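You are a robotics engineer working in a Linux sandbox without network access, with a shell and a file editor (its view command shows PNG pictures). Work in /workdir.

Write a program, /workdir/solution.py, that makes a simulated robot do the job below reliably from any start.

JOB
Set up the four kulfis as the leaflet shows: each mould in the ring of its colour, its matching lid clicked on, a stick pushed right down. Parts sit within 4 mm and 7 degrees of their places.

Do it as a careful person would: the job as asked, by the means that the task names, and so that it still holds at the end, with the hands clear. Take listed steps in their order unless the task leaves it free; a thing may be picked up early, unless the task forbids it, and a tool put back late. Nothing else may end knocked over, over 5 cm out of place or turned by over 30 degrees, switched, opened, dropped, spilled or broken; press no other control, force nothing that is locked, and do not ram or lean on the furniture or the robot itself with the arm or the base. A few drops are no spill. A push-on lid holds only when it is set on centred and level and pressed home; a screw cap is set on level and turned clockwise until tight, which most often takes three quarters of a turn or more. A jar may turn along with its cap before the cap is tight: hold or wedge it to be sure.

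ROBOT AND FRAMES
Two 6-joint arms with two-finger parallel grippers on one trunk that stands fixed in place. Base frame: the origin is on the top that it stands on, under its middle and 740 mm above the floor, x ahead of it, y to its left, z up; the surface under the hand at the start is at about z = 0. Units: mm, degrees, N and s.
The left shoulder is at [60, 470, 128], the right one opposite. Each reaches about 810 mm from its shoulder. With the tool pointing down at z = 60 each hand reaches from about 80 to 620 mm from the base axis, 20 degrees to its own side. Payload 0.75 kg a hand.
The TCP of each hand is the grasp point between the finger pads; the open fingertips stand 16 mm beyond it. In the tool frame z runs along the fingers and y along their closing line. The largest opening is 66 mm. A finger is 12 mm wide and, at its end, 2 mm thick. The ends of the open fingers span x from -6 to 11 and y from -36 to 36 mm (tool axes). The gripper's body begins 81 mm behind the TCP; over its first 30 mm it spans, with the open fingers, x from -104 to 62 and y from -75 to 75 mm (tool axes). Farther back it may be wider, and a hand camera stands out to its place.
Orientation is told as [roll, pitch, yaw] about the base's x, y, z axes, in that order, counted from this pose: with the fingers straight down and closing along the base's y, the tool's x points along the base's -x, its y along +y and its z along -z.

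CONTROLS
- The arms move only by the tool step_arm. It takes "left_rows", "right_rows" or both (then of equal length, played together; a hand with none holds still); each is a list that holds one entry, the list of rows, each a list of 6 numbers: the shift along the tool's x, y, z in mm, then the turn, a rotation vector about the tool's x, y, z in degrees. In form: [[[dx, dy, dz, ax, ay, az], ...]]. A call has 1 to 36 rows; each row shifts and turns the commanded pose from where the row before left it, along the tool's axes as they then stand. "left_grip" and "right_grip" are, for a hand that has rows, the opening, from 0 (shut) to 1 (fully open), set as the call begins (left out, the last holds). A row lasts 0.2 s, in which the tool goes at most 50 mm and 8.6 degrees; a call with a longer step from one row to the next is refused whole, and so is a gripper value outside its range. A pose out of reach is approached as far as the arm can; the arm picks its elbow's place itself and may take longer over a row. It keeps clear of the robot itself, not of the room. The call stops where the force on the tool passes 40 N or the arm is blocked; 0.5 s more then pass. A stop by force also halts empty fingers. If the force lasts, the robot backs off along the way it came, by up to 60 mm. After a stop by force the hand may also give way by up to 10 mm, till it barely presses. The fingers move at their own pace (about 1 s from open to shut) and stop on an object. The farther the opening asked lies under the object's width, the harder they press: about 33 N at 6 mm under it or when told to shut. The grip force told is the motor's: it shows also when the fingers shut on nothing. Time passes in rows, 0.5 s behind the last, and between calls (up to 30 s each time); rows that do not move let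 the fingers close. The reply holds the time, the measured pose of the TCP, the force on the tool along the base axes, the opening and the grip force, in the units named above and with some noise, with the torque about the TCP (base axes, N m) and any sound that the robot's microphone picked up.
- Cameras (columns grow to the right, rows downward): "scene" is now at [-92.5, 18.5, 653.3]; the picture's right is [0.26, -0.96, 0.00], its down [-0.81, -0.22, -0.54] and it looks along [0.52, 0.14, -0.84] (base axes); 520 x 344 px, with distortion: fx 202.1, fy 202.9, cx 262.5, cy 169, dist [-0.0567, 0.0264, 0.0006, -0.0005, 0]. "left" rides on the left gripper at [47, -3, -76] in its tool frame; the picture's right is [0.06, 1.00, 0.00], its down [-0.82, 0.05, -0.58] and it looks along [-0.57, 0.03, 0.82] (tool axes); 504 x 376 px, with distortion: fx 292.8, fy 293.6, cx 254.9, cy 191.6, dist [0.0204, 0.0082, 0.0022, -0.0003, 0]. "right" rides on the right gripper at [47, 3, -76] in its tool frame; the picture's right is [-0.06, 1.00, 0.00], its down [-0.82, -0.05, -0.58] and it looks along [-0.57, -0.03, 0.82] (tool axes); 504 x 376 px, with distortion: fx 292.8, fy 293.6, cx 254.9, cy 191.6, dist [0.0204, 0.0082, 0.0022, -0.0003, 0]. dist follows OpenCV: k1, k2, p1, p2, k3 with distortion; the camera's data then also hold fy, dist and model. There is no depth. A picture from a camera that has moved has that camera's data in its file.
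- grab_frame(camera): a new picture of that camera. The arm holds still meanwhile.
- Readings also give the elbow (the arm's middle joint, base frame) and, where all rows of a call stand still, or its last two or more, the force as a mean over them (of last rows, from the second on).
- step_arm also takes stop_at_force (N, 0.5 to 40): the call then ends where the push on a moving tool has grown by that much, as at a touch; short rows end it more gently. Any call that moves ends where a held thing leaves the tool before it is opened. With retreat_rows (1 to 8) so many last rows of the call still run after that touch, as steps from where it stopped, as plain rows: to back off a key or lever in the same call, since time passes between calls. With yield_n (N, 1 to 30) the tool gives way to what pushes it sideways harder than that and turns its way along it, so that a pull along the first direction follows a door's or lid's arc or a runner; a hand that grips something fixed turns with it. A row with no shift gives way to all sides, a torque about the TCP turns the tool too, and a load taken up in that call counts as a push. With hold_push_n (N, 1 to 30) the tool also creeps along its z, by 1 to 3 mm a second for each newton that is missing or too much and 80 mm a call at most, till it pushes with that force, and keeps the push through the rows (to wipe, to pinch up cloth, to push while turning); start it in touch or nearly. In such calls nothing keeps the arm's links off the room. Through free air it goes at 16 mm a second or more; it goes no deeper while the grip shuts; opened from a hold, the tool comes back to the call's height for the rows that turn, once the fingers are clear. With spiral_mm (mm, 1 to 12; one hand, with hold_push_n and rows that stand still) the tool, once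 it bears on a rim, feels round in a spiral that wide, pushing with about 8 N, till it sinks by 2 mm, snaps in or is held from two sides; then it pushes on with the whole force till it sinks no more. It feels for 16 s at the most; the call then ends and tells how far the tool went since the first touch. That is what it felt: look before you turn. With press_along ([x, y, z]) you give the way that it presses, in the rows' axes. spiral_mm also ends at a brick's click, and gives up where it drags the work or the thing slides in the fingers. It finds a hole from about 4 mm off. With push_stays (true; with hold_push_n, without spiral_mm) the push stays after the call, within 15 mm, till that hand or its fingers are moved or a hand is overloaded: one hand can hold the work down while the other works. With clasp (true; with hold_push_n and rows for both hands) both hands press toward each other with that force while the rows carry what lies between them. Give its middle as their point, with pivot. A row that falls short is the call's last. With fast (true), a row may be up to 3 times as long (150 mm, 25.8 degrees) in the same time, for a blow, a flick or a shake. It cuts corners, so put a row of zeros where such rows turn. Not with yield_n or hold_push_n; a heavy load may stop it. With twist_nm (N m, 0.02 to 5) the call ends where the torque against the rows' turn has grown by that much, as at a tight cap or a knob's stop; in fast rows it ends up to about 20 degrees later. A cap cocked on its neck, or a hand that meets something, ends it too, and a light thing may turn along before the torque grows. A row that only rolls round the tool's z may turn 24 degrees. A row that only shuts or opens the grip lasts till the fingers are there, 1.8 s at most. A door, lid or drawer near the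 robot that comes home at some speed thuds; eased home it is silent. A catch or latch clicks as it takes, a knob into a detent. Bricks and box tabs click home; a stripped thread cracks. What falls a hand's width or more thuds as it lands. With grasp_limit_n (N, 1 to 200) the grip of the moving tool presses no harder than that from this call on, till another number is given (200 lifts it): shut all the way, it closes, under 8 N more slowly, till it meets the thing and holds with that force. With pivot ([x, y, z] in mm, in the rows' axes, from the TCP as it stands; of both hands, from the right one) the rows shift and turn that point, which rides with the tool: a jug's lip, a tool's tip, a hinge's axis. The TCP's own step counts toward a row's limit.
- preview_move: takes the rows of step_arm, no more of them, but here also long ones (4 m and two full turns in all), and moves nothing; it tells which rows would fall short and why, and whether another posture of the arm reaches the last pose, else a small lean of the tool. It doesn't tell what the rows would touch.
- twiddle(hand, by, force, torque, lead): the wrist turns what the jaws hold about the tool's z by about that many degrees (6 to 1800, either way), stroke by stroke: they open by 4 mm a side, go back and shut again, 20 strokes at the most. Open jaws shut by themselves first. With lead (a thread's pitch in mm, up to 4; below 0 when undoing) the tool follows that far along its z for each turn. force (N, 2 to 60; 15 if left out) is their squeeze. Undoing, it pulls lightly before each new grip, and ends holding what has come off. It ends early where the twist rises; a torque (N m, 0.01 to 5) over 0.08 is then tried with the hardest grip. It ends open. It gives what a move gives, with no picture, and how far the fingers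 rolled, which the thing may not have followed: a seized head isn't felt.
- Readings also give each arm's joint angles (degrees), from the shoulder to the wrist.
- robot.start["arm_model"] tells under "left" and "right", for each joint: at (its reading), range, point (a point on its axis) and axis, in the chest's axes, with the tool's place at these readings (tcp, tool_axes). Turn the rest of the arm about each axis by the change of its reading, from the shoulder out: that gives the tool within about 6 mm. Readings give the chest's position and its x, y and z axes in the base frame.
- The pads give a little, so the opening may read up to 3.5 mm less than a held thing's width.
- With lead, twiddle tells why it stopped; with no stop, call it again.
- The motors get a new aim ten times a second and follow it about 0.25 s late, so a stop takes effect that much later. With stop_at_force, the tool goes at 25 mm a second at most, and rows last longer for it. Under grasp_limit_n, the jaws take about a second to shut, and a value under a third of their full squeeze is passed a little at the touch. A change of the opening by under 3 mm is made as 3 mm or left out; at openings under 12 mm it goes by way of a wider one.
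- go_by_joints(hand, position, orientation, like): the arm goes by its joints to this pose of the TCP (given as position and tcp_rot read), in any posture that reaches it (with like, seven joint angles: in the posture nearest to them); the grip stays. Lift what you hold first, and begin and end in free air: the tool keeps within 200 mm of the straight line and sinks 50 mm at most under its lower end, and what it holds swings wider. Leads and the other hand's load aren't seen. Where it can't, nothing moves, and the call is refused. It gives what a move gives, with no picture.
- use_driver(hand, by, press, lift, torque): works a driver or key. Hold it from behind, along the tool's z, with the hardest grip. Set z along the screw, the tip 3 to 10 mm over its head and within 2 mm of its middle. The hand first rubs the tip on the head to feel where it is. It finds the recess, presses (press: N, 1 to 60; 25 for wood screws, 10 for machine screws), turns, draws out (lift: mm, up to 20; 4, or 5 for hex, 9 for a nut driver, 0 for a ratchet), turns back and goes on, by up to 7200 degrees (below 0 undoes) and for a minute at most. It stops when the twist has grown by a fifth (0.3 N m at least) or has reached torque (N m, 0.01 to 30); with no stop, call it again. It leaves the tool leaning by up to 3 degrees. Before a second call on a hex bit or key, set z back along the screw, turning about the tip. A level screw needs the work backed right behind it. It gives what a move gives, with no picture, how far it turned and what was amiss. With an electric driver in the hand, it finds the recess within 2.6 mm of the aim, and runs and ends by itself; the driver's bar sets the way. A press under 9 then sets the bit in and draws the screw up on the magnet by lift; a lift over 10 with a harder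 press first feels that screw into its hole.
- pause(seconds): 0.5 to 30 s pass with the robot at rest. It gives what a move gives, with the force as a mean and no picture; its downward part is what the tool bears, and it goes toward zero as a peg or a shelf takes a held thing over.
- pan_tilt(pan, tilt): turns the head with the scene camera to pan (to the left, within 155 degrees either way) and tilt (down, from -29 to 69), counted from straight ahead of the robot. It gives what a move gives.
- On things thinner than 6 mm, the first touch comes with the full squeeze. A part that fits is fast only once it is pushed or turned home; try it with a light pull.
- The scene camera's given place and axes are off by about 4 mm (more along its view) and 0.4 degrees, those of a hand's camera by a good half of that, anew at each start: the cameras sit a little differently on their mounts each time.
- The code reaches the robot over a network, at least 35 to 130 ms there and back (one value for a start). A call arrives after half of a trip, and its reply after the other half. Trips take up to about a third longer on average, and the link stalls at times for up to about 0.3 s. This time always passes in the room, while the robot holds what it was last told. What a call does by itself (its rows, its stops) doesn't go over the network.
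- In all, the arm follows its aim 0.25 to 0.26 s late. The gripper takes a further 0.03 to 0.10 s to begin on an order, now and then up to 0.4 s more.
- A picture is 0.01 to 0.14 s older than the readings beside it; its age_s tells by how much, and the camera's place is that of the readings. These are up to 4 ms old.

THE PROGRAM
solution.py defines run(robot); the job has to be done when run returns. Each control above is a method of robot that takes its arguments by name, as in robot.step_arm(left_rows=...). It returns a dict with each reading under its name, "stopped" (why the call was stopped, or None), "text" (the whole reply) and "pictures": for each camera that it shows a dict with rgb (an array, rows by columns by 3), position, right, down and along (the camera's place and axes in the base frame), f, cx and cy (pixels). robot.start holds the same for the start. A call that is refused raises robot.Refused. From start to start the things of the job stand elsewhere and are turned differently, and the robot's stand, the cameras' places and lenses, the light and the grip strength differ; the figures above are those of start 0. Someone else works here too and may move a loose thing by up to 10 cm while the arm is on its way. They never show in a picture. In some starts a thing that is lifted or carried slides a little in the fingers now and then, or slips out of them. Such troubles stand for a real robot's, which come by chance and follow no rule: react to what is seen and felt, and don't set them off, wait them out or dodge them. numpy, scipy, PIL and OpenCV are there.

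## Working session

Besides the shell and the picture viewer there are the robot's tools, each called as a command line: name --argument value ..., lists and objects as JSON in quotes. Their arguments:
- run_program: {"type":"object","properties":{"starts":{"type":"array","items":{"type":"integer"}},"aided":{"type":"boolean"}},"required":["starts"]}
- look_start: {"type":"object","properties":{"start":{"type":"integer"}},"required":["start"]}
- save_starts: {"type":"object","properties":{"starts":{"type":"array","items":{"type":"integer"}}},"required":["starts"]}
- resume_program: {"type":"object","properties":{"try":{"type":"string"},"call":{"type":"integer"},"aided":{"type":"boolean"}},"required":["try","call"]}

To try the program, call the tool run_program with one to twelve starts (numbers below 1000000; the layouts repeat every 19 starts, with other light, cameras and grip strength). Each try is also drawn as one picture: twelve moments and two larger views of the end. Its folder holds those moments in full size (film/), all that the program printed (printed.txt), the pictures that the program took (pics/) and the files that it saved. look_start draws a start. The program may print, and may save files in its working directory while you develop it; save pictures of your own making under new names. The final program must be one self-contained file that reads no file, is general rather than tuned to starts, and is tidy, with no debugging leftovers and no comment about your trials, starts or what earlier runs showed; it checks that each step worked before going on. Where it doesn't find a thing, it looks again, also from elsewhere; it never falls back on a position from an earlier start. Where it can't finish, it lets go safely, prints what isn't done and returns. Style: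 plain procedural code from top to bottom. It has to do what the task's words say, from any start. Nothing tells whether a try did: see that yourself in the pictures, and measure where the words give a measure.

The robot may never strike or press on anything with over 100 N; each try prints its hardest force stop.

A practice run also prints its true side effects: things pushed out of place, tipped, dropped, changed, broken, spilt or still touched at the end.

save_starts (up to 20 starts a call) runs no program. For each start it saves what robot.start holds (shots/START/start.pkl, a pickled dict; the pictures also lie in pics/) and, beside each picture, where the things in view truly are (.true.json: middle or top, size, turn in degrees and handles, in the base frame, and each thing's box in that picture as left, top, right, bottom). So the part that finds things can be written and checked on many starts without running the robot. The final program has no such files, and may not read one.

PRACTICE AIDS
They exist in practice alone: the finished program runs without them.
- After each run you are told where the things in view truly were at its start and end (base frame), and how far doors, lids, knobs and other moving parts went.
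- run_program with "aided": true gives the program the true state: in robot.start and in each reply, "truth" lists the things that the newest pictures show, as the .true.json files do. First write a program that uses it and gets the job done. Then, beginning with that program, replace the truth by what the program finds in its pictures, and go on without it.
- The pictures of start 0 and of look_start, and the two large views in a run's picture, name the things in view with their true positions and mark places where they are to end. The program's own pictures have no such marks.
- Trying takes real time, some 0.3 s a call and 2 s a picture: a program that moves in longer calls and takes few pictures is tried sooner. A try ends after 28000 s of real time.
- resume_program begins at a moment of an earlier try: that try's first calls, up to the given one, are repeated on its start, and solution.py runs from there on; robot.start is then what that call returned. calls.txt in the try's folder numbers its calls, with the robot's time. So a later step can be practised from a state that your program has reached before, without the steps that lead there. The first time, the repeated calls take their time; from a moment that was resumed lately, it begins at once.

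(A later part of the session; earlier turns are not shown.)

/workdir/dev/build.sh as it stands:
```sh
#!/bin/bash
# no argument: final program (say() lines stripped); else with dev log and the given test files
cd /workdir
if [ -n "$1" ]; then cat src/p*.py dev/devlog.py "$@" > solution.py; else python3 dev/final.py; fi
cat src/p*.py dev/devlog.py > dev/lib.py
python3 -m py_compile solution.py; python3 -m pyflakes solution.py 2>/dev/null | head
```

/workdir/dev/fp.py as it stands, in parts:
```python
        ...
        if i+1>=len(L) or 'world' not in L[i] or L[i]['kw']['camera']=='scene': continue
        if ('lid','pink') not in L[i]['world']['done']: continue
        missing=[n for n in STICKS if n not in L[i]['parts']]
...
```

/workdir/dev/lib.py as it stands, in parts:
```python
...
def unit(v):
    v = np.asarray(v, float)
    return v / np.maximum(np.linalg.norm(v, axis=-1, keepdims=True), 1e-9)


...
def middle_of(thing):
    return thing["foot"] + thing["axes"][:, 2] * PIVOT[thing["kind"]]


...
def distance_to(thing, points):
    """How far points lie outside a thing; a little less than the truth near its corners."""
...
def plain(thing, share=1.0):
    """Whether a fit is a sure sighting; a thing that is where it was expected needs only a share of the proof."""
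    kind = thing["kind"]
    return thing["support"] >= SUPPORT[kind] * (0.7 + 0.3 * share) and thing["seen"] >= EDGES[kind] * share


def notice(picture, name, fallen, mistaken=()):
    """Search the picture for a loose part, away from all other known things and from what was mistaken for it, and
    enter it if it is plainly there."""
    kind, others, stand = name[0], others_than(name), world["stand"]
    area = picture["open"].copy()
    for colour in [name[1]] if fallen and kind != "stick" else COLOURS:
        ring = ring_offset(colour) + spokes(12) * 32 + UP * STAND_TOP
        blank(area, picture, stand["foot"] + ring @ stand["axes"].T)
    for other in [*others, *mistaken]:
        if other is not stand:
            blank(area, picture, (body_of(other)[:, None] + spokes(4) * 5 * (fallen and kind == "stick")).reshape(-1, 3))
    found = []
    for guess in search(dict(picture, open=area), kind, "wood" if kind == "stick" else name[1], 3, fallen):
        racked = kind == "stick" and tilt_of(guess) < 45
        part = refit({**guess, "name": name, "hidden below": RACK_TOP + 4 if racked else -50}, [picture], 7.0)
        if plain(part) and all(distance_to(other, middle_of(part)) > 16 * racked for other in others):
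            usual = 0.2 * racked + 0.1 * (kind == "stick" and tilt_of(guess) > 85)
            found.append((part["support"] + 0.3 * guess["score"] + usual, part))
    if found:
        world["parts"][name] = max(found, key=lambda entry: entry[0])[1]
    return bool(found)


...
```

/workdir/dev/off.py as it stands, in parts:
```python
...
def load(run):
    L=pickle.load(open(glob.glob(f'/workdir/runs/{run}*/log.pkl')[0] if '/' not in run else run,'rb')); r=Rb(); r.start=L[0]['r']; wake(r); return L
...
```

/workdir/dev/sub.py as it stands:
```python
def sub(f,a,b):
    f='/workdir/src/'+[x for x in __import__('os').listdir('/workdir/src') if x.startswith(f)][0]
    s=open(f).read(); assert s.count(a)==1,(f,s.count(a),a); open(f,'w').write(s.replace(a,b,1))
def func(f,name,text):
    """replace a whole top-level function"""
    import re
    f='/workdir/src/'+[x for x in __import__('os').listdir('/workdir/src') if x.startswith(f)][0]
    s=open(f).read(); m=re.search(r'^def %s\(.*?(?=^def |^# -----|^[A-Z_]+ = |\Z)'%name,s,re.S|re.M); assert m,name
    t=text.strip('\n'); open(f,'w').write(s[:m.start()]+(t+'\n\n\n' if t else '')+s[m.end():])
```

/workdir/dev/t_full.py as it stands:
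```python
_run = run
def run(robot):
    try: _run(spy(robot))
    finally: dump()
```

View /workdir/v/a.png

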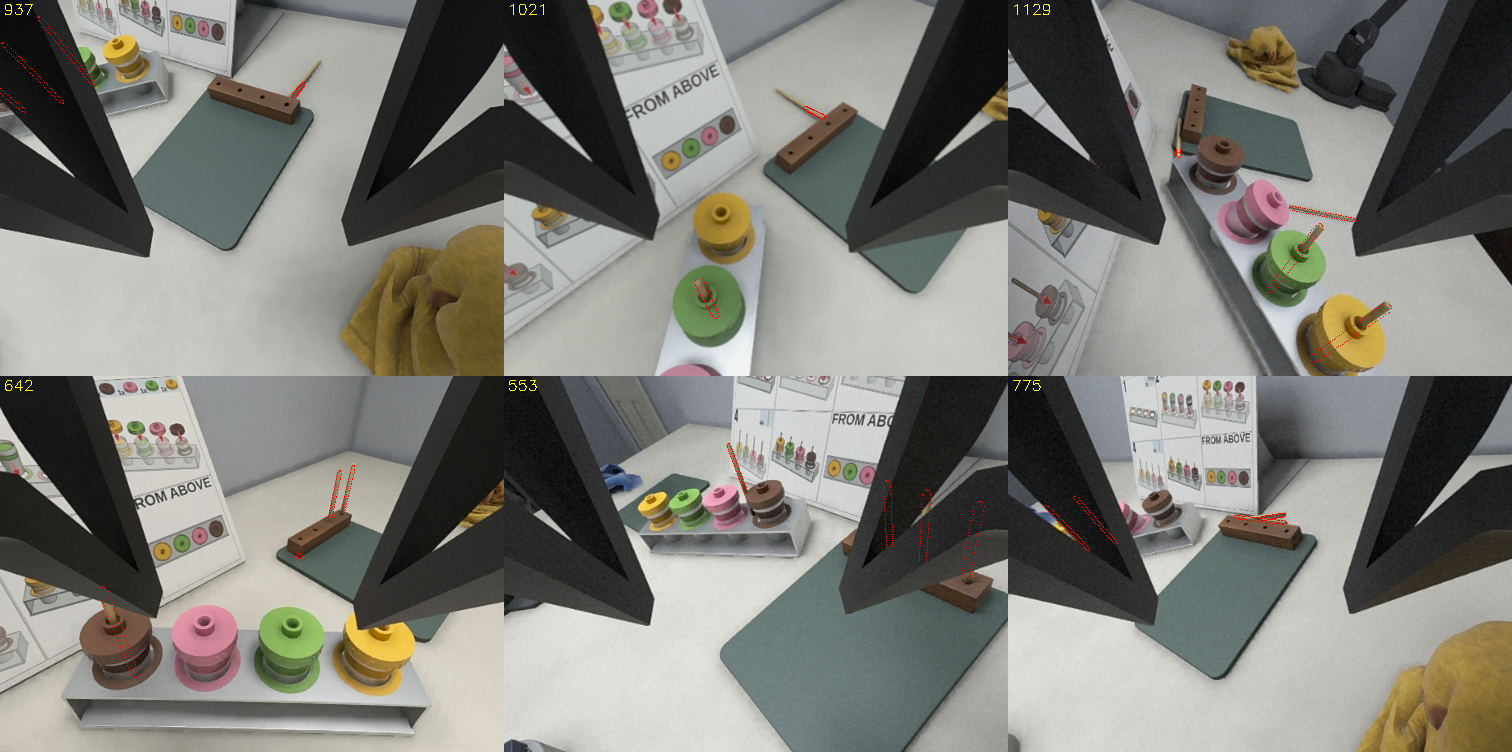

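```bash
cd /workdir; ./py - <<'E'
from sub import *
sub('p6', '''        if plain(part) and all(distance_to(other, middle_of(part)) > 16 * racked for other in others):
''', '''        end_on = kind == "stick" and not racked and abs(part["axes"][:, 2] @ unit(middle_of(part) - picture["eye"])) > 0.85
        if plain(part) and not end_on and all(distance_to(other, middle_of(part)) > 16 * racked for other in others):
''')
E
dev/build.sh dev/t_full.py; sed -i "s/if ('lid','pink') not in L\[i\]\['world'\]\['done'\]: continue/if i<300: continue/" dev/fp.py; time ./py dev/fp.py new
```

```text
new true 30 false 1 none 143 [0.8  0.87]
[('27', 553, [427.0, 192.0, 71.0], 2, 1.0, 63)]
real	2m26.703s
user	3m16.958s
sys	0m9.075s
```

run_program --starts '[39,40,41,42,43,44,45,46,47,48,49,50]' --aided true

```text
start 39: the program ran to its end; ended at 900 s after 528 calls; force stops 0; side effects: none; picture: runs/029_start39/film.png
truly, at the start (base frame, mm): kulfi stand middle [381.0, 185.0, 25.0], turned 130.0 degrees; mango mould middle [394.0, 509.0, 49.0], turned -51.0 degrees; bamboo stick middle [490.0, -45.0, 67.0], turned -90.0 degrees; pistachio mould middle [465.0, 421.0, 49.0], turned -61.0 degrees; bamboo stick middle [490.0, -85.0, 67.0], turned -90.0 degrees; rose mould middle [314.0, 490.0, 49.0], turned 137.0 degrees; bamboo stick middle [490.0, -125.0, 67.0], turned -90.0 degrees; chocolate mould middle [477.0, 564.0, 49.0], turned -163.0 degrees; bamboo stick middle [490.0, -165.0, 67.0], turned -90.0 degrees; yellow mould lid middle [305.0, -195.0, 20.0], turned -69.0 degrees; green mould lid middle [413.0, -5.0, 19.0], turned -137.0 degrees; pink mould lid middle [316.0, -58.0, 20.0], turned -90.0 degrees; brown mould lid middle [404.0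, -152.0, 20.0], turned -90.0 degrees; stick board middle [395.0, -105.0, 17.0], turned -90.0 degrees; kulfi leaflet middle [630.0, 180.0, 133.0], turned -90.0 degrees; mould board middle [393.0, 488.0, 5.0], turned -97.0 degrees
truly, at the end (base frame, mm): kulfi stand middle [381.0, 185.0, 25.0], turned 130.0 degrees; mango mould middle [449.0, 101.0, 47.0], turned -94.0 degrees; pistachio mould middle [404.0, 157.0, 47.0], turned -98.0 degrees; rose mould middle [359.0, 214.0, 47.0], turned 93.0 degrees; bamboo stick middle [405.0, 158.0, 77.0], turned -9.0 degrees; chocolate mould middle [313.0, 267.0, 47.0], turned 144.0 degrees; bamboo stick middle [449.0, 100.0, 77.0], turned -147.0 degrees; yellow mould lid middle [449.0, 101.0, 90.0], turned -163.0 degrees; green mould lid middle [404.0, 157.0, 90.0], turned -128.0 degrees; pink mould lid middle [359.0, 214.0, 90.0], turned -66.0 degrees; brown mould lid middle [313.0, 267.0, 90.0], turned -45.0 degrees; yellow t-shirt middle [333.0, -441.0, 32.0], its own corners (two of the hem, then the upper outer ends) [[254.0, -445.0, 1.0], [326.0, -437.0, 1.0], [382.0, -539.0, 1.0], [278.0, -364.0, 1.0]], the middle of its top edge [417.0, -464.0, 5.0], 21% lying open; mould board middle [393.0, 488.0, 5.0], turned -97.0 degrees
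All four kulfis are set up.

start 40: the program ran to its end; ended at 935 s after 509 calls; force stops 0; side effects: none; picture: runs/029_start40/film.png
truly, at the start (base frame, mm): kulfi stand middle [310.0, 88.0, 25.0], turned -33.0 degrees; mango mould middle [273.0, 505.0, 20.0], turned -161.0 degrees; bamboo stick middle [440.0, -145.0, 67.0], turned -90.0 degrees; pistachio mould middle [348.0, 316.0, 49.0], turned -149.0 degrees; bamboo stick middle [440.0, -185.0, 67.0], turned -90.0 degrees; rose mould middle [263.0, 350.0, 49.0], turned 117.0 degrees; bamboo stick middle [440.0, -225.0, 67.0], turned -90.0 degrees; chocolate mould middle [364.0, 397.0, 49.0], turned -172.0 degrees; bamboo stick middle [440.0, -265.0, 67.0], turned -90.0 degrees; yellow mould lid middle [266.0, -252.0, 20.0], turned -90.0 degrees; green mould lid middle [337.0, -143.0, 20.0], turned -178.0 degrees; pink mould lid middle [266.0, -158.0, 20.0], turned -90.0 degrees; brown mould lid middle [381.0, -308.0, 18.0], turned 30.0 degrees; stick board middle [345.0, -205.0, 17.0], turned -90.0 degrees; kulfi leaflet middle [590.0, 63.0, 133.0], turned -91.0 degrees; mould board middle [332.0, 375.0, 5.0], turned -86.0 degrees
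truly, at the end (base frame, mm): kulfi stand middle [310.0, 88.0, 25.0], turned -33.0 degrees; mango mould middle [220.0, 145.0, 47.0], turned -11.0 degrees; pistachio mould middle [280.0, 108.0, 47.0], turned -179.0 degrees; rose mould middle [341.0, 69.0, 47.0], turned 84.0 degrees; bamboo stick middle [342.0, 70.0, 77.0], turned -48.0 degrees; chocolate mould middle [403.0, 30.0, 47.0], turned 151.0 degrees; bamboo stick middle [403.0, 30.0, 77.0], turned -58.0 degrees; yellow mould lid middle [220.0, 145.0, 90.0], turned 4.0 degrees; green mould lid middle [280.0, 108.0, 90.0], turned -134.0 degrees; pink mould lid middle [341.0, 69.0, 90.0], turned -85.0 degrees; brown mould lid middle [403.0, 30.0, 90.0], turned 69.0 degrees; yellow t-shirt middle [283.0, -541.0, 32.0], its own corners (two of the hem, then the upper outer ends) [[204.0, -545.0, 1.0], [276.0, -537.0, 1.0], [332.0, -639.0, 1.0], [228.0, -464.0, 1.0]], the middle of its top edge [367.0, -564.0, 5.0], 21% lying open; mould board middle [331.0, 375.0, 5.0], turned -86.0 degrees; blue napkin middle [292.0, 667.0, 25.0], its own corners [[250.0, 676.0, 1.0], [288.0, 778.0, 1.0], [244.0, 683.0, 48.0], [357.0, 544.0, 3.0]], 21% lying open; stick board middle [344.0, -206.0, 17.0], turned -90.0 degrees
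All four kulfis are set up.

start 41: the program ran to its end; ended at 1027 s after 577 calls; force stops 0; side effects: none; picture: runs/029_start41/film.png
truly, at the start (base frame, mm): kulfi stand middle [304.0, 139.0, 25.0], turned 3.0 degrees; mango mould middle [344.0, 327.0, 49.0], turned 17.0 degrees; bamboo stick middle [440.0, -145.0, 67.0], turned -90.0 degrees; pistachio mould middle [410.0, 285.0, 49.0], turned 4.0 degrees; bamboo stick middle [440.0, -185.0, 67.0], turned -90.0 degrees; rose mould middle [215.0, 305.0, 19.0], turned 93.0 degrees; bamboo stick middle [440.0, -225.0, 67.0], turned -90.0 degrees; chocolate mould middle [364.0, 491.0, 19.0], turned 12.0 degrees; bamboo stick middle [440.0, -265.0, 67.0], turned -90.0 degrees; yellow mould lid middle [266.0, -252.0, 20.0], turned -90.0 degrees; green mould lid middle [354.0, -158.0, 20.0], turned -90.0 degrees; pink mould lid middle [269.0, -112.0, 20.0], turned 32.0 degrees; brown mould lid middle [338.0, -266.0, 20.0], turned -166.0 degrees; stick board middle [345.0, -205.0, 17.0], turned -90.0 degrees; kulfi leaflet middle [590.0, 92.0, 133.0], turned -89.0 degrees; mould board middle [360.0, 355.0, 5.0], turned -94.0 degrees
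truly, at the end (base frame, mm): kulfi stand middle [304.0, 139.0, 25.0], turned 3.0 degrees; mango mould middle [196.0, 133.0, 47.0], turned -1.0 degrees; bamboo stick middle [411.0, 147.0, 77.0], turned 45.0 degrees; pistachio mould middle [268.0, 137.0, 47.0], turned -19.0 degrees; bamboo stick middle [341.0, 140.0, 77.0], turned 110.0 degrees; rose mould middle [340.0, 140.0, 47.0], turned 127.0 degrees; bamboo stick middle [268.0, 137.0, 77.0], turned -23.0 degrees; chocolate mould middle [411.0, 147.0, 47.0], turned 108.0 degrees; yellow mould lid middle [196.0, 133.0, 90.0], turned -120.0 degrees; green mould lid middle [268.0, 137.0, 90.0], turned -31.0 degrees; pink mould lid middle [340.0, 140.0, 90.0], turned 49.0 degrees; brown mould lid middle [411.0, 147.0, 90.0], turned 165.0 degrees; yellow t-shirt middle [283.0, -541.0, 32.0], its own corners (two of the hem, then the upper outer ends) [[204.0, -545.0, 1.0], [276.0, -537.0, 1.0], [332.0, -639.0, 1.0], [228.0, -464.0, 1.0]], the middle of its top edge [367.0, -564.0, 5.0], 21% lying open; mould board middle [360.0, 354.0, 5.0], turned -94.0 degrees; blue napkin middle [292.0, 667.0, 24.0], its own corners [[250.0, 676.0, 1.0], [288.0, 778.0, 1.0], [246.0, 684.0, 50.0], [357.0, 544.0, 3.0]], 21% lying open; stick board middle [345.0, -205.0, 17.0], turned -90.0 degrees
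All four kulfis are set up.

start 42: the program ran to its end; ended at 913 s after 497 calls; force stops 0; side effects: none; picture: runs/029_start42/film.png
truly, at the start (base frame, mm): kulfi stand middle [310.0, 95.0, 25.0], turned 111.0 degrees; mango mould middle [218.0, 487.0, 40.0], turned 58.0 degrees; bamboo stick middle [440.0, -145.0, 67.0], turned -90.0 degrees; pistachio mould middle [418.0, 364.0, 49.0], turned 151.0 degrees; bamboo stick middle [440.0, -185.0, 67.0], turned -90.0 degrees; rose mould middle [301.0, 384.0, 49.0], turned 138.0 degrees; bamboo stick middle [440.0, -225.0, 67.0], turned -90.0 degrees; chocolate mould middle [352.0, 466.0, 49.0], turned 14.0 degrees; bamboo stick middle [440.0, -265.0, 67.0], turned -90.0 degrees; yellow mould lid middle [248.0, -271.0, 20.0], turned -4.0 degrees; green mould lid middle [379.0, -136.0, 20.0], turned -132.0 degrees; pink mould lid middle [266.0, -158.0, 20.0], turned -90.0 degrees; brown mould lid middle [384.0, -260.0, 20.0], turned -95.0 degrees; stick board middle [345.0, -205.0, 17.0], turned -90.0 degrees; kulfi leaflet middle [583.0, 26.0, 133.0], turned -90.0 degrees; mould board middle [334.0, 378.0, 5.0], turned -90.0 degrees
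truly, at the end (base frame, mm): kulfi stand middle [310.0, 95.0, 25.0], turned 111.0 degrees; mango mould middle [349.0, -5.0, 47.0], turned 105.0 degrees; pistachio mould middle [323.0, 62.0, 47.0], turned 165.0 degrees; rose mould middle [297.0, 130.0, 47.0], turned 108.0 degrees; bamboo stick middle [323.0, 63.0, 77.0], turned -39.0 degrees; chocolate mould middle [270.0, 197.0, 47.0], turned -38.0 degrees; bamboo stick middle [349.0, -4.0, 77.0], turned -51.0 degrees; yellow mould lid middle [349.0, -5.0, 90.0], turned -26.0 degrees; green mould lid middle [323.0, 62.0, 90.0], turned -94.0 degrees; pink mould lid middle [297.0, 130.0, 90.0], turned -113.0 degrees; brown mould lid middle [270.0, 197.0, 90.0], turned 10.0 degrees; yellow t-shirt middle [283.0, -541.0, 32.0], its own corners (two of the hem, then the upper outer ends) [[204.0, -545.0, 1.0], [276.0, -537.0, 1.0], [332.0, -639.0, 1.0], [228.0, -464.0, 1.0]], the middle of its top edge [367.0, -564.0, 5.0], 21% lying open; mould board middle [334.0, 378.0, 5.0], turned -90.0 degrees; blue napkin middle [292.0, 668.0, 25.0], its own corners [[250.0, 676.0, 1.0], [288.0, 778.0, 1.0], [242.0, 687.0, 49.0], [357.0, 544.0, 3.0]], 21% lying open; stick board middle [345.0, -205.0, 17.0], turned -90.0 degrees
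All four kulfis are set up.

start 43: the program ran to its end; ended at 919 s after 522 calls; force stops 0; side effects: none; picture: runs/029_start43/film.png
truly, at the start (base frame, mm): kulfi stand middle [361.0, 14.0, 25.0], turned 144.0 degrees; mango mould middle [295.0, 328.0, 49.0], turned 17.0 degrees; bamboo stick middle [490.0, -195.0, 67.0], turned -90.0 degrees; pistachio mould middle [473.0, 318.0, 49.0], turned 46.0 degrees; bamboo stick middle [490.0, -235.0, 67.0], turned -90.0 degrees; rose mould middle [254.0, 249.0, 19.0], turned 113.0 degrees; bamboo stick middle [490.0, -275.0, 67.0], turned -90.0 degrees; chocolate mould middle [425.0, 399.0, 49.0], turned -145.0 degrees; bamboo stick middle [490.0, -315.0, 67.0], turned -90.0 degrees; yellow mould lid middle [288.0, -355.0, 16.0], turned 75.0 degrees; green mould lid middle [392.0, -198.0, 20.0], turned 2.0 degrees; pink mould lid middle [316.0, -208.0, 20.0], turned -90.0 degrees; brown mould lid middle [435.0, -306.0, 20.0], turned -90.0 degrees; stick board middle [395.0, -255.0, 17.0], turned -90.0 degrees; kulfi leaflet middle [632.0, 93.0, 133.0], turned -91.0 degrees; mould board middle [392.0, 315.0, 5.0], turned -88.0 degrees
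truly, at the end (base frame, mm): kulfi stand middle [361.0, 14.0, 25.0], turned 144.0 degrees; mango mould middle [448.0, -50.0, 47.0], turned 68.0 degrees; pistachio mould middle [390.0, -7.0, 47.0], turned 12.0 degrees; bamboo stick middle [331.0, 34.0, 77.0], turned -48.0 degrees; rose mould middle [331.0, 34.0, 47.0], turned -161.0 degrees; bamboo stick middle [447.0, -50.0, 77.0], turned -63.0 degrees; chocolate mould middle [275.0, 79.0, 47.0], turned 157.0 degrees; bamboo stick middle [390.0, -6.0, 77.0], turned -55.0 degrees; yellow mould lid middle [448.0, -50.0, 90.0], turned -33.0 degrees; green mould lid middle [390.0, -7.0, 90.0], turned 17.0 degrees; pink mould lid middle [331.0, 34.0, 90.0], turned -66.0 degrees; brown mould lid middle [275.0, 79.0, 90.0], turned -78.0 degrees; yellow t-shirt middle [333.0, -591.0, 32.0], its own corners (two of the hem, then the upper outer ends) [[254.0, -595.0, 1.0], [326.0, -587.0, 1.0], [382.0, -689.0, 1.0], [279.0, -514.0, 1.0]], the middle of its top edge [417.0, -614.0, 5.0], 21% lying open; blue napkin middle [341.0, 618.0, 25.0], its own corners [[300.0, 626.0, 1.0], [338.0, 728.0, 1.0], [292.0, 637.0, 49.0], [407.0, 494.0, 3.0]], 21% lying open; mould board middle [392.0, 315.0, 5.0], turned -88.0 degrees; stick board middle [395.0, -255.0, 17.0], turned -90.0 degrees
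All four kulfis are set up.

start 44: the program ran to its end; ended at 887 s after 490 calls; force stops 0; side effects: none; picture: runs/029_start44/film.png
truly, at the start (base frame, mm): kulfi stand middle [363.0, -14.0, 25.0], turned 115.0 degrees; mango mould middle [343.0, 360.0, 49.0], turned -89.0 degrees; bamboo stick middle [490.0, -245.0, 67.0], turned -90.0 degrees; pistachio mould middle [425.0, 219.0, 49.0], turned -80.0 degrees; bamboo stick middle [490.0, -285.0, 67.0], turned -90.0 degrees; rose mould middle [330.0, 195.0, 49.0], turned -116.0 degrees; bamboo stick middle [490.0, -325.0, 67.0], turned -90.0 degrees; chocolate mould middle [454.0, 358.0, 49.0], turned 110.0 degrees; bamboo stick middle [490.0, -365.0, 67.0], turned -90.0 degrees; yellow mould lid middle [322.0, -410.0, 17.0], turned -16.0 degrees; green mould lid middle [414.0, -242.0, 20.0], turned -77.0 degrees; pink mould lid middle [316.0, -258.0, 20.0], turned -90.0 degrees; brown mould lid middle [438.0, -384.0, 20.0], turned 1.0 degrees; blue napkin middle [342.0, 568.0, 25.0], its own corners [[300.0, 576.0, 1.0], [338.0, 678.0, 1.0], [292.0, 587.0, 49.0], [407.0, 444.0, 3.0]], 21% lying open; mould board middle [397.0, 271.0, 5.0], turned -94.0 degrees; stick board middle [395.0, -305.0, 17.0], turned -90.0 degrees
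truly, at the end (base frame, mm): kulfi stand middle [363.0, -14.0, 25.0], turned 115.0 degrees; mango mould middle [411.0, -111.0, 47.0], turned -67.0 degrees; bamboo stick middle [317.0, 84.0, 77.0], turned -37.0 degrees; pistachio mould middle [380.0, -45.0, 47.0], turned -103.0 degrees; bamboo stick middle [348.0, 19.0, 77.0], turned -51.0 degrees; rose mould middle [348.0, 19.0, 47.0], turned -132.0 degrees; bamboo stick middle [380.0, -45.0, 77.0], turned -55.0 degrees; chocolate mould middle [316.0, 84.0, 47.0], turned 66.0 degrees; bamboo stick middle [411.0, -110.0, 77.0], turned -63.0 degrees; yellow mould lid middle [411.0, -111.0, 90.0], turned 43.0 degrees; green mould lid middle [380.0, -45.0, 90.0], turned -63.0 degrees; pink mould lid middle [348.0, 19.0, 90.0], turned -83.0 degrees; brown mould lid middle [316.0, 84.0, 90.0], turned 49.0 degrees; blue napkin middle [342.0, 568.0, 25.0], its own corners [[300.0, 576.0, 1.0], [338.0, 678.0, 1.0], [292.0, 587.0, 49.0], [407.0, 444.0, 3.0]], 21% lying open; yellow t-shirt middle [333.0, -641.0, 32.0], its own corners (two of the hem, then the upper outer ends) [[254.0, -645.0, 1.0], [326.0, -637.0, 1.0], [382.0, -739.0, 1.0], [278.0, -564.0, 1.0]], the middle of its top edge [417.0, -664.0, 5.0], 21% lying open; stick board middle [395.0, -305.0, 17.0], turned -90.0 degrees
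All four kulfis are set up.

start 45: the program ran to its end; ended at 860 s after 483 calls; force stops 0; side effects: none; picture: runs/029_start45/film.png
truly, at the start (base frame, mm): kulfi stand middle [308.0, -4.0, 25.0], turned 163.0 degrees; mango mould middle [288.0, 412.0, 49.0], turned 79.0 degrees; bamboo stick middle [440.0, -145.0, 67.0], turned -90.0 degrees; pistachio mould middle [335.0, 269.0, 49.0], turned 81.0 degrees; bamboo stick middle [440.0, -185.0, 67.0], turned -90.0 degrees; rose mould middle [269.0, 330.0, 49.0], turned 92.0 degrees; bamboo stick middle [440.0, -225.0, 67.0], turned -90.0 degrees; chocolate mould middle [426.0, 397.0, 49.0], turned -67.0 degrees; bamboo stick middle [440.0, -265.0, 67.0], turned -90.0 degrees; yellow mould lid middle [266.0, -252.0, 20.0], turned -90.0 degrees; green mould lid middle [391.0, -144.0, 20.0], turned -78.0 degrees; pink mould lid middle [266.0, -158.0, 20.0], turned -90.0 degrees; brown mould lid middle [354.0, -252.0, 20.0], turned -90.0 degrees; stick board middle [345.0, -205.0, 17.0], turned -90.0 degrees; kulfi leaflet middle [589.0, 99.0, 133.0], turned -92.0 degrees; mould board middle [351.0, 357.0, 5.0], turned -88.0 degrees
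truly, at the end (base frame, mm): kulfi stand middle [308.0, -4.0, 25.0], turned 163.0 degrees; mango mould middle [411.0, -36.0, 47.0], turned -49.0 degrees; pistachio mould middle [344.0, -13.0, 47.0], turned 55.0 degrees; rose mould middle [274.0, 8.0, 47.0], turned 81.0 degrees; bamboo stick middle [274.0, 8.0, 77.0], turned -43.0 degrees; chocolate mould middle [206.0, 30.0, 47.0], turned -126.0 degrees; bamboo stick middle [206.0, 30.0, 77.0], turned -35.0 degrees; yellow mould lid middle [411.0, -36.0, 90.0], turned -82.0 degrees; green mould lid middle [344.0, -13.0, 90.0], turned -30.0 degrees; pink mould lid middle [274.0, 8.0, 90.0], turned -75.0 degrees; brown mould lid middle [206.0, 30.0, 90.0], turned -72.0 degrees; yellow t-shirt middle [283.0, -541.0, 32.0], its own corners (two of the hem, then the upper outer ends) [[204.0, -545.0, 1.0], [276.0, -537.0, 1.0], [332.0, -639.0, 1.0], [228.0, -464.0, 1.0]], the middle of its top edge [367.0, -564.0, 5.0], 21% lying open; mould board middle [351.0, 357.0, 5.0], turned -88.0 degrees; blue napkin middle [292.0, 668.0, 25.0], its own corners [[250.0, 676.0, 1.0], [288.0, 778.0, 1.0], [242.0, 687.0, 49.0], [357.0, 544.0, 3.0]], 21% lying open; stick board middle [345.0, -205.0, 17.0], turned -90.0 degrees
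All four kulfis are set up.

start 46: the program ran to its end; ended at 989 s after 530 calls; force stops 0; side effects: none; picture: runs/029_start46/film.png
truly, at the start (base frame, mm): kulfi stand middle [354.0, 173.0, 25.0], turned -60.0 degrees; mango mould middle [316.0, 537.0, 49.0], turned 48.0 degrees; bamboo stick middle [440.0, -45.0, 67.0], turned -90.0 degrees; pistachio mould middle [462.0, 343.0, 19.0], turned 179.0 degrees; bamboo stick middle [440.0, -85.0, 67.0], turned -90.0 degrees; rose mould middle [341.0, 400.0, 49.0], turned 35.0 degrees; bamboo stick middle [440.0, -125.0, 67.0], turned -90.0 degrees; chocolate mould middle [411.0, 480.0, 49.0], turned -120.0 degrees; bamboo stick middle [440.0, -165.0, 67.0], turned -90.0 degrees; yellow mould lid middle [243.0, -202.0, 17.0], turned -57.0 degrees; green mould lid middle [354.0, -58.0, 20.0], turned -90.0 degrees; pink mould lid middle [274.0, -53.0, 20.0], turned -5.0 degrees; brown mould lid middle [380.0, -206.0, 18.0], turned -147.0 degrees; stick board middle [345.0, -105.0, 17.0], turned -90.0 degrees; kulfi leaflet middle [582.0, 151.0, 133.0], turned -89.0 degrees; mould board middle [344.0, 465.0, 5.0], turned -83.0 degrees
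truly, at the end (base frame, mm): kulfi stand middle [354.0, 173.0, 25.0], turned -60.0 degrees; mango mould middle [299.0, 268.0, 47.0], turned -4.0 degrees; pistachio mould middle [336.0, 203.0, 47.0], turned 75.0 degrees; rose mould middle [371.0, 144.0, 47.0], turned 171.0 degrees; bamboo stick middle [371.0, 144.0, 77.0], turned 43.0 degrees; chocolate mould middle [409.0, 81.0, 47.0], turned -163.0 degrees; bamboo stick middle [409.0, 81.0, 77.0], turned -44.0 degrees; yellow mould lid middle [299.0, 268.0, 90.0], turned -1.0 degrees; green mould lid middle [336.0, 203.0, 90.0], turned 30.0 degrees; pink mould lid middle [371.0, 144.0, 90.0], turned -61.0 degrees; brown mould lid middle [409.0, 81.0, 90.0], turned -51.0 degrees; yellow t-shirt middle [283.0, -441.0, 32.0], its own corners (two of the hem, then the upper outer ends) [[204.0, -445.0, 1.0], [276.0, -437.0, 1.0], [332.0, -539.0, 1.0], [228.0, -364.0, 1.0]], the middle of its top edge [367.0, -464.0, 5.0], 21% lying open; mould board middle [344.0, 465.0, 5.0], turned -83.0 degrees; blue napkin middle [291.0, 768.0, 25.0], its own corners [[250.0, 776.0, 1.0], [288.0, 878.0, 1.0], [243.0, 787.0, 50.0], [357.0, 644.0, 3.0]], 21% lying open
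All four kulfis are set up.

start 47: the program ran to its end; ended at 839 s after 471 calls; force stops 0; side effects: none; picture: runs/029_start47/film.png
truly, at the start (base frame, mm): kulfi stand middle [357.0, 51.0, 25.0], turned 42.0 degrees; mango mould middle [338.0, 354.0, 49.0], turned 76.0 degrees; bamboo stick middle [490.0, -195.0, 67.0], turned -90.0 degrees; pistachio mould middle [452.0, 297.0, 49.0], turned 163.0 degrees; bamboo stick middle [490.0, -235.0, 67.0], turned -90.0 degrees; rose mould middle [345.0, 268.0, 49.0], turned 89.0 degrees; bamboo stick middle [490.0, -275.0, 67.0], turned -90.0 degrees; chocolate mould middle [398.0, 419.0, 49.0], turned -178.0 degrees; bamboo stick middle [490.0, -315.0, 67.0], turned -90.0 degrees; yellow mould lid middle [316.0, -302.0, 20.0], turned -90.0 degrees; green mould lid middle [432.0, -191.0, 20.0], turned 34.0 degrees; pink mould lid middle [327.0, -165.0, 20.0], turned 11.0 degrees; brown mould lid middle [420.0, -323.0, 20.0], turned 178.0 degrees; stick board middle [395.0, -255.0, 17.0], turned -90.0 degrees; kulfi leaflet middle [643.0, 13.0, 133.0], turned -90.0 degrees; mould board middle [368.0, 336.0, 5.0], turned -78.0 degrees
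truly, at the end (base frame, mm): kulfi stand middle [357.0, 51.0, 25.0], turned 42.0 degrees; mango mould middle [277.0, -22.0, 47.0], turned 33.0 degrees; pistachio mould middle [330.0, 27.0, 47.0], turned 103.0 degrees; rose mould middle [384.0, 75.0, 47.0], turned 37.0 degrees; bamboo stick middle [330.0, 27.0, 77.0], turned -46.0 degrees; chocolate mould middle [438.0, 123.0, 47.0], turned 143.0 degrees; bamboo stick middle [277.0, -21.0, 77.0], turned -42.0 degrees; yellow mould lid middle [277.0, -22.0, 90.0], turned -58.0 degrees; green mould lid middle [330.0, 27.0, 90.0], turned 72.0 degrees; pink mould lid middle [384.0, 75.0, 90.0], turned -9.0 degrees; brown mould lid middle [438.0, 123.0, 90.0], turned 136.0 degrees; yellow t-shirt middle [333.0, -591.0, 32.0], its own corners (two of the hem, then the upper outer ends) [[254.0, -595.0, 1.0], [326.0, -587.0, 1.0], [382.0, -689.0, 1.0], [279.0, -514.0, 1.0]], the middle of its top edge [417.0, -614.0, 5.0], 21% lying open; mould board middle [368.0, 336.0, 5.0], turned -78.0 degrees; stick board middle [395.0, -255.0, 17.0], turned -90.0 degrees
All four kulfis are set up.

start 48: the program ran to its end; ended at 879 s after 494 calls; force stops 0; side effects: none; picture: runs/029_start48/film.png
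truly, at the start (base frame, mm): kulfi stand middle [316.0, 138.0, 25.0], turned -22.0 degrees; mango mould middle [276.0, 455.0, 49.0], turned 83.0 degrees; bamboo stick middle [440.0, -145.0, 67.0], turned -90.0 degrees; pistachio mould middle [390.0, 318.0, 49.0], turned -90.0 degrees; bamboo stick middle [440.0, -185.0, 67.0], turned -90.0 degrees; rose mould middle [309.0, 314.0, 49.0], turned 37.0 degrees; bamboo stick middle [440.0, -225.0, 67.0], turned -90.0 degrees; chocolate mould middle [372.0, 435.0, 49.0], turned -169.0 degrees; bamboo stick middle [440.0, -265.0, 67.0], turned -90.0 degrees; yellow mould lid middle [266.0, -252.0, 20.0], turned -90.0 degrees; green mould lid middle [354.0, -158.0, 20.0], turned -90.0 degrees; pink mould lid middle [279.0, -137.0, 20.0], turned -72.0 degrees; brown mould lid middle [354.0, -252.0, 20.0], turned -90.0 degrees; stick board middle [345.0, -205.0, 17.0], turned -90.0 degrees; kulfi leaflet middle [588.0, 88.0, 133.0], turned -90.0 degrees; mould board middle [340.0, 365.0, 5.0], turned -90.0 degrees
truly, at the end (base frame, mm): kulfi stand middle [316.0, 138.0, 25.0], turned -23.0 degrees; mango mould middle [215.0, 181.0, 47.0], turned 30.0 degrees; bamboo stick middle [418.0, 96.0, 77.0], turned 8.0 degrees; pistachio mould middle [283.0, 151.0, 47.0], turned -128.0 degrees; bamboo stick middle [215.0, 180.0, 77.0], turned -32.0 degrees; rose mould middle [350.0, 125.0, 47.0], turned 15.0 degrees; bamboo stick middle [350.0, 126.0, 77.0], turned -41.0 degrees; chocolate mould middle [417.0, 96.0, 47.0], turned 152.0 degrees; bamboo stick middle [283.0, 151.0, 77.0], turned -22.0 degrees; yellow mould lid middle [215.0, 181.0, 90.0], turned 29.0 degrees; green mould lid middle [283.0, 151.0, 90.0],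 turned 22.0 degrees; pink mould lid middle [350.0, 125.0, 90.0], turned 18.0 degrees; brown mould lid middle [417.0, 96.0, 90.0], turned 16.0 degrees; yellow t-shirt middle [283.0, -541.0, 32.0], its own corners (two of the hem, then the upper outer ends) [[204.0, -545.0, 1.0], [276.0, -537.0, 1.0], [332.0, -639.0, 1.0], [228.0, -464.0, 1.0]], the middle of its top edge [367.0, -564.0, 5.0], 21% lying open; mould board middle [340.0, 365.0, 5.0], turned -90.0 degrees; blue napkin middle [292.0, 668.0, 25.0], its own corners [[250.0, 676.0, 1.0], [288.0, 778.0, 1.0], [242.0, 687.0, 49.0], [357.0, 544.0, 3.0]], 21% lying open
All four kulfis are set up.

start 49: the program ran to its end; ended at 910 s after 515 calls; force stops 0; side effects: none; picture: runs/029_start49/film.png
truly, at the start (base frame, mm): kulfi stand middle [335.0, 165.0, 25.0], turned 147.0 degrees; mango mould middle [336.0, 457.0, 49.0], turned -86.0 degrees; bamboo stick middle [490.0, -95.0, 67.0], turned -90.0 degrees; pistachio mould middle [362.0, 359.0, 49.0], turned 63.0 degrees; bamboo stick middle [490.0, -135.0, 67.0], turned -90.0 degrees; rose mould middle [252.0, 378.0, 19.0], turned -90.0 degrees; bamboo stick middle [490.0, -175.0, 67.0], turned -90.0 degrees; chocolate mould middle [457.0, 501.0, 49.0], turned 24.0 degrees; bamboo stick middle [490.0, -215.0, 67.0], turned -90.0 degrees; yellow mould lid middle [308.0, -210.0, 20.0], turned -68.0 degrees; green mould lid middle [404.0, -108.0, 20.0], turned -90.0 degrees; pink mould lid middle [316.0, -108.0, 20.0], turned -90.0 degrees; brown mould lid middle [429.0, -259.0, 17.0], turned 58.0 degrees; stick board middle [395.0, -155.0, 17.0], turned -90.0 degrees; kulfi leaflet middle [630.0, 210.0, 133.0], turned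 -92.0 degrees; mould board middle [390.0, 414.0, 5.0], turned -86.0 degrees
truly, at the end (base frame, mm): kulfi stand middle [335.0, 165.0, 25.0], turned 147.0 degrees; mango mould middle [426.0, 109.0, 47.0], turned -136.0 degrees; bamboo stick middle [243.0, 224.0, 77.0], turned 29.0 degrees; pistachio mould middle [364.0, 147.0, 47.0], turned 41.0 degrees; bamboo stick middle [304.0, 187.0, 77.0], turned 8.0 degrees; rose mould middle [304.0, 186.0, 47.0], turned -157.0 degrees; bamboo stick middle [364.0, 147.0, 77.0], turned 8.0 degrees; chocolate mould middle [244.0, 223.0, 47.0], turned -29.0 degrees; bamboo stick middle [426.0, 110.0, 77.0], turned 50.0 degrees; yellow mould lid middle [426.0, 109.0, 90.0], turned 37.0 degrees; green mould lid middle [364.0, 147.0, 90.0], turned 7.0 degrees; pink mould lid middle [304.0, 186.0, 90.0], turned -75.0 degrees; brown mould lid middle [244.0, 223.0, 90.0], turned -166.0 degrees; yellow t-shirt middle [333.0, -491.0, 32.0], its own corners (two of the hem, then the upper outer ends) [[254.0, -495.0, 1.0], [326.0, -487.0, 1.0], [382.0, -589.0, 1.0], [278.0, -414.0, 1.0]], the middle of its top edge [417.0, -514.0, 5.0], 21% lying open; mould board middle [390.0, 414.0, 5.0], turned -86.0 degrees; blue napkin middle [341.0, 718.0, 25.0], its own corners [[300.0, 726.0, 1.0], [338.0, 828.0, 1.0], [292.0, 737.0, 49.0], [407.0, 594.0, 3.0]], 21% lying open
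All four kulfis are set up.

start 50: the program ran to its end; ended at 907 s after 519 calls; force stops 0; side effects: none; picture: runs/029_start50/film.png
truly, at the start (base frame, mm): kulfi stand middle [326.0, 89.0, 25.0], turned -39.0 degrees; mango mould middle [246.0, 443.0, 49.0], turned -50.0 degrees; bamboo stick middle [435.0, -152.0, 67.0], turned -97.0 degrees; pistachio mould middle [381.0, 298.0, 49.0], turned 27.0 degrees; bamboo stick middle [430.0, -191.0, 67.0], turned -97.0 degrees; rose mould middle [251.0, 357.0, 49.0], turned 146.0 degrees; bamboo stick middle [425.0, -231.0, 67.0], turned -97.0 degrees; chocolate mould middle [354.0, 407.0, 49.0], turned -12.0 degrees; bamboo stick middle [420.0, -271.0, 67.0], turned -97.0 degrees; yellow mould lid middle [249.0, -237.0, 20.0], turned -97.0 degrees; green mould lid middle [348.0, -154.0, 20.0], turned -97.0 degrees; pink mould lid middle [266.0, -120.0, 20.0], turned -23.0 degrees; brown mould lid middle [337.0, -247.0, 20.0], turned -97.0 degrees; stick board middle [333.0, -200.0, 17.0], turned -97.0 degrees; kulfi leaflet middle [590.0, 66.0, 133.0], turned -91.0 degrees; mould board middle [340.0, 365.0, 5.0], turned -90.0 degrees
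truly, at the end (base frame, mm): kulfi stand middle [326.0, 89.0, 25.0], turned -39.0 degrees; mango mould middle [241.0, 156.0, 47.0], turned -78.0 degrees; pistachio mould middle [298.0, 112.0, 47.0], turned -9.0 degrees; rose mould middle [354.0, 65.0, 47.0], turned 124.0 degrees; bamboo stick middle [354.0, 65.0, 77.0], turned -46.0 degrees; chocolate mould middle [409.0, 19.0, 47.0], turned -50.0 degrees; bamboo stick middle [409.0, 19.0, 77.0], turned -62.0 degrees; yellow mould lid middle [241.0, 156.0, 90.0], turned -154.0 degrees; green mould lid middle [298.0, 112.0, 90.0], turned -48.0 degrees; pink mould lid middle [354.0, 65.0, 90.0], turned -52.0 degrees; brown mould lid middle [409.0, 19.0, 90.0], turned -102.0 degrees; yellow t-shirt middle [283.0, -541.0, 32.0], its own corners (two of the hem, then the upper outer ends) [[204.0, -545.0, 1.0], [276.0, -537.0, 1.0], [332.0, -639.0, 1.0], [228.0, -464.0, 1.0]], the middle of its top edge [367.0, -564.0, 5.0], 21% lying open; mould board middle [340.0, 365.0, 5.0], turned -90.0 degrees; blue napkin middle [291.0, 668.0, 25.0], its own corners [[250.0, 676.0, 1.0], [288.0, 778.0, 1.0], [242.0, 687.0, 49.0], [357.0, 544.0, 3.0]], 21% lying open; stick board middle [333.0, -200.0, 17.0], turned -97.0 degrees
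All four kulfis are set up.
```

```bash
cd /workdir; python3 dev/drops.py 029 short 2>&1 | cut -c1-220 | head -80; cat > dev/verify.py <<'E'
import sys, glob, pickle, numpy as np
# last true pose of everything seen, from aided logs
for d in sorted(glob.glob(f'runs/{sys.argv[1]}_start*'), key=lambda s:int(s.split('start')[1])):
    L=pickle.load(open(d+'/log.pkl','rb')); last={}; sticks=[]
    for e in L:
        for t in e['r'].get('truth',[]):
            if t['name'].endswith('stick'):
                if abs(t['centre'][2]-77)<6 and t['tilt']<20:
                    sticks=[s for s in sticks if np.hypot(*(np.array(s['centre'])-t['centre'])[:2])>20]+[t]
            else: last[t['name']]=t
    st=last['kulfi stand']; a=np.radians(st['yaw']); out=[]
    for i,(m,l) in enumerate((('mango','yellow'),('pistachio','green'),('rose','pink'),('chocolate','brown'))):
        ring=np.array(st['centre'][:2])+(i-1.5)*72*np.array([np.cos(a),np.sin(a)])
        M,Ld=last[m+' mould'],last[l+' mould lid']
        S=[s for s in sticks if np.hypot(*(np.array(s['centre'][:2])-ring))<10]
        f=lambda t:'%.1f/%.1f/%.1f'%(np.hypot(*(np.array(t['centre'][:2])-ring)),t['centre'][2],t['tilt'])
        out.append(' '.join([f(M),f(Ld),f(S[-1]) if S else 'NONE']))
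    print(d[5:],' | '.join(out))
E
./py dev/verify.py 029
```

```text
## 029_start39 All four kulfis are set up. t 894
   lid pink #182: l30 l-20
   lid brown #298: r-20>table l30 l0
   stick brown #362: l60 l-40
## 029_start40 All four kulfis are set up. t 928
   lid brown #294: r-20 SLIP r-20
## 029_start41 All four kulfis are set up. t 1019
   mould pink #81: l90>table l40
   lid pink #241: l40 l-20
   stick pink #406: r-50 notin
   stick pink #510: r70 NOAPPR1#521 r70
## 029_start42 All four kulfis are set up. t 906
   mould green #79: l0 NOAPPR1#86 l0
## 029_start43 All four kulfis are set up. t 913
   lid brown #180: r-20 NOAPPR2#188 r-20
## 029_start44 All four kulfis are set up. t 880
## 029_start45 All four kulfis are set up. t 851
   mould pink #106: l0 SLIP | l0
## 029_start46 All four kulfis are set up. t 982
   lid yellow #296: r0>table l30 l0
   stick yellow #360: l50 l-30
   stick green #403: l60 l-40
## 029_start47 All four kulfis are set up. t 833
## 029_start48 All four kulfis are set up. t 871
   lid green #291: r-40 NOAPPR1#298 r-40
## 029_start49 All four kulfis are set up. t 903
   mould pink #47: l80>table l40
   lid pink #236: l40 l-30
## 029_start50 All four kulfis are set up. t 900
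029_start39 1.9/47.0/0.0 1.9/90.0/0.0 2.7/77.0/0.0 | 0.4/47.0/0.0 0.4/90.0/0.0 1.0/77.0/1.0 | 1.8/47.0/0.0 1.8/90.0/0.0 3.2/77.0/0.0 | 1.6/47.0/0.0 1.6/90.0/0.0 1.6/77.0/0.0
029_start40 1.9/47.0/0.0 1.9/90.0/0.0 1.0/77.0/0.0 | 0.4/47.0/0.0 0.4/90.0/0.0 1.4/77.0/0.0 | 1.0/47.0/0.0 1.0/90.0/0.0 2.4/77.0/0.0 | 2.6/47.0/0.0 2.6/90.0/0.0 2.6/77.0/0.0
029_start41 0.4/47.0/0.0 0.4/90.0/0.0 0.7/77.0/0.0 | 0.1/47.0/0.0 0.1/90.0/0.0 0.1/77.0/0.0 | 0.9/47.0/0.0 0.9/90.0/0.0 NONE | 2.5/47.0/0.0 2.5/90.0/0.0 2.5/77.0/0.0
029_start42 0.9/47.0/0.0 0.9/90.0/0.0 1.9/77.0/0.0 | 0.6/47.0/0.0 0.6/90.0/0.0 1.6/77.0/0.0 | 1.4/47.0/0.0 1.4/90.0/0.0 2.4/77.0/0.0 | 1.7/47.0/0.0 1.7/90.0/0.0 2.5/77.0/0.0
029_start43 0.6/47.0/0.0 0.6/90.0/0.0 1.5/77.0/0.0 | 0.2/47.0/0.0 0.2/90.0/0.0 1.2/77.0/0.0 | 1.5/47.0/0.0 1.5/90.0/0.0 1.5/77.0/0.0 | 2.0/47.0/0.0 2.0/90.0/0.0 2.0/77.0/0.0
029_start44 2.5/47.0/0.0 2.5/90.0/0.0 3.0/77.0/1.0 | 2.4/47.0/0.0 2.4/90.0/0.0 2.4/77.0/0.0 | 0.4/47.0/0.0 0.4/90.0/0.0 0.4/77.0/0.0 | 1.4/47.0/0.0 1.4/90.0/0.0 0.4/77.0/0.0
029_start45 0.5/47.0/0.0 0.5/90.0/0.0 0.9/77.0/0.0 | 2.2/47.0/0.0 2.2/90.0/0.0 2.2/77.0/0.0 | 1.5/47.0/0.0 1.5/90.0/0.0 1.5/77.0/0.0 | 2.7/47.0/0.0 2.7/90.0/0.0 2.7/77.0/0.0
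029_start46 1.8/47.0/0.0 1.8/90.0/0.0 0.5/77.0/0.0 | 1.2/47.0/0.0 1.2/90.0/0.0 1.2/77.0/0.0 | 2.4/47.0/0.0 2.4/90.0/0.0 2.4/77.0/0.0 | 1.8/47.0/0.0 1.8/90.0/0.0 1.8/77.0/0.0
029_start47 0.8/47.0/0.0 0.8/90.0/0.0 0.4/77.0/0.0 | 0.3/47.0/0.0 0.3/90.0/0.0 0.3/77.0/0.0 | 0.3/47.0/0.0 0.3/90.0/0.0 0.9/77.0/1.0 | 0.8/47.0/0.0 0.8/90.0/0.0 1.8/77.0/0.0
029_start48 1.8/47.0/0.0 1.8/90.0/0.0 1.6/77.0/0.0 | 1.1/47.0/0.0 1.1/90.0/0.0 1.1/77.0/0.0 | 1.4/47.0/0.0 1.4/90.0/0.0 2.2/77.0/0.0 | 1.6/47.0/0.0 1.6/90.0/0.0 2.6/77.0/0.0
029_start49 2.9/47.0/0.0 2.9/90.0/0.0 3.8/77.0/0.0 | 2.0/47.0/0.0 2.0/90.0/0.0 2.0/77.0/0.0 | 1.6/47.0/0.0 1.6/90.0/0.0 2.5/77.0/0.0 | 0.9/47.0/0.0 0.9/90.0/0.0 1.4/77.0/0.0
029_start50 1.4/47.0/0.0 1.4/90.0/0.0 1.1/77.0/0.0 | 0.3/47.0/0.0 0.3/90.0/0.0 0.7/77.0/0.0 | 1.3/47.0/0.0 1.3/90.0/0.0 1.3/77.0/0.0 | 2.2/47.0/0.0 2.2/90.0/0.0 2.2/77.0/0.0
```

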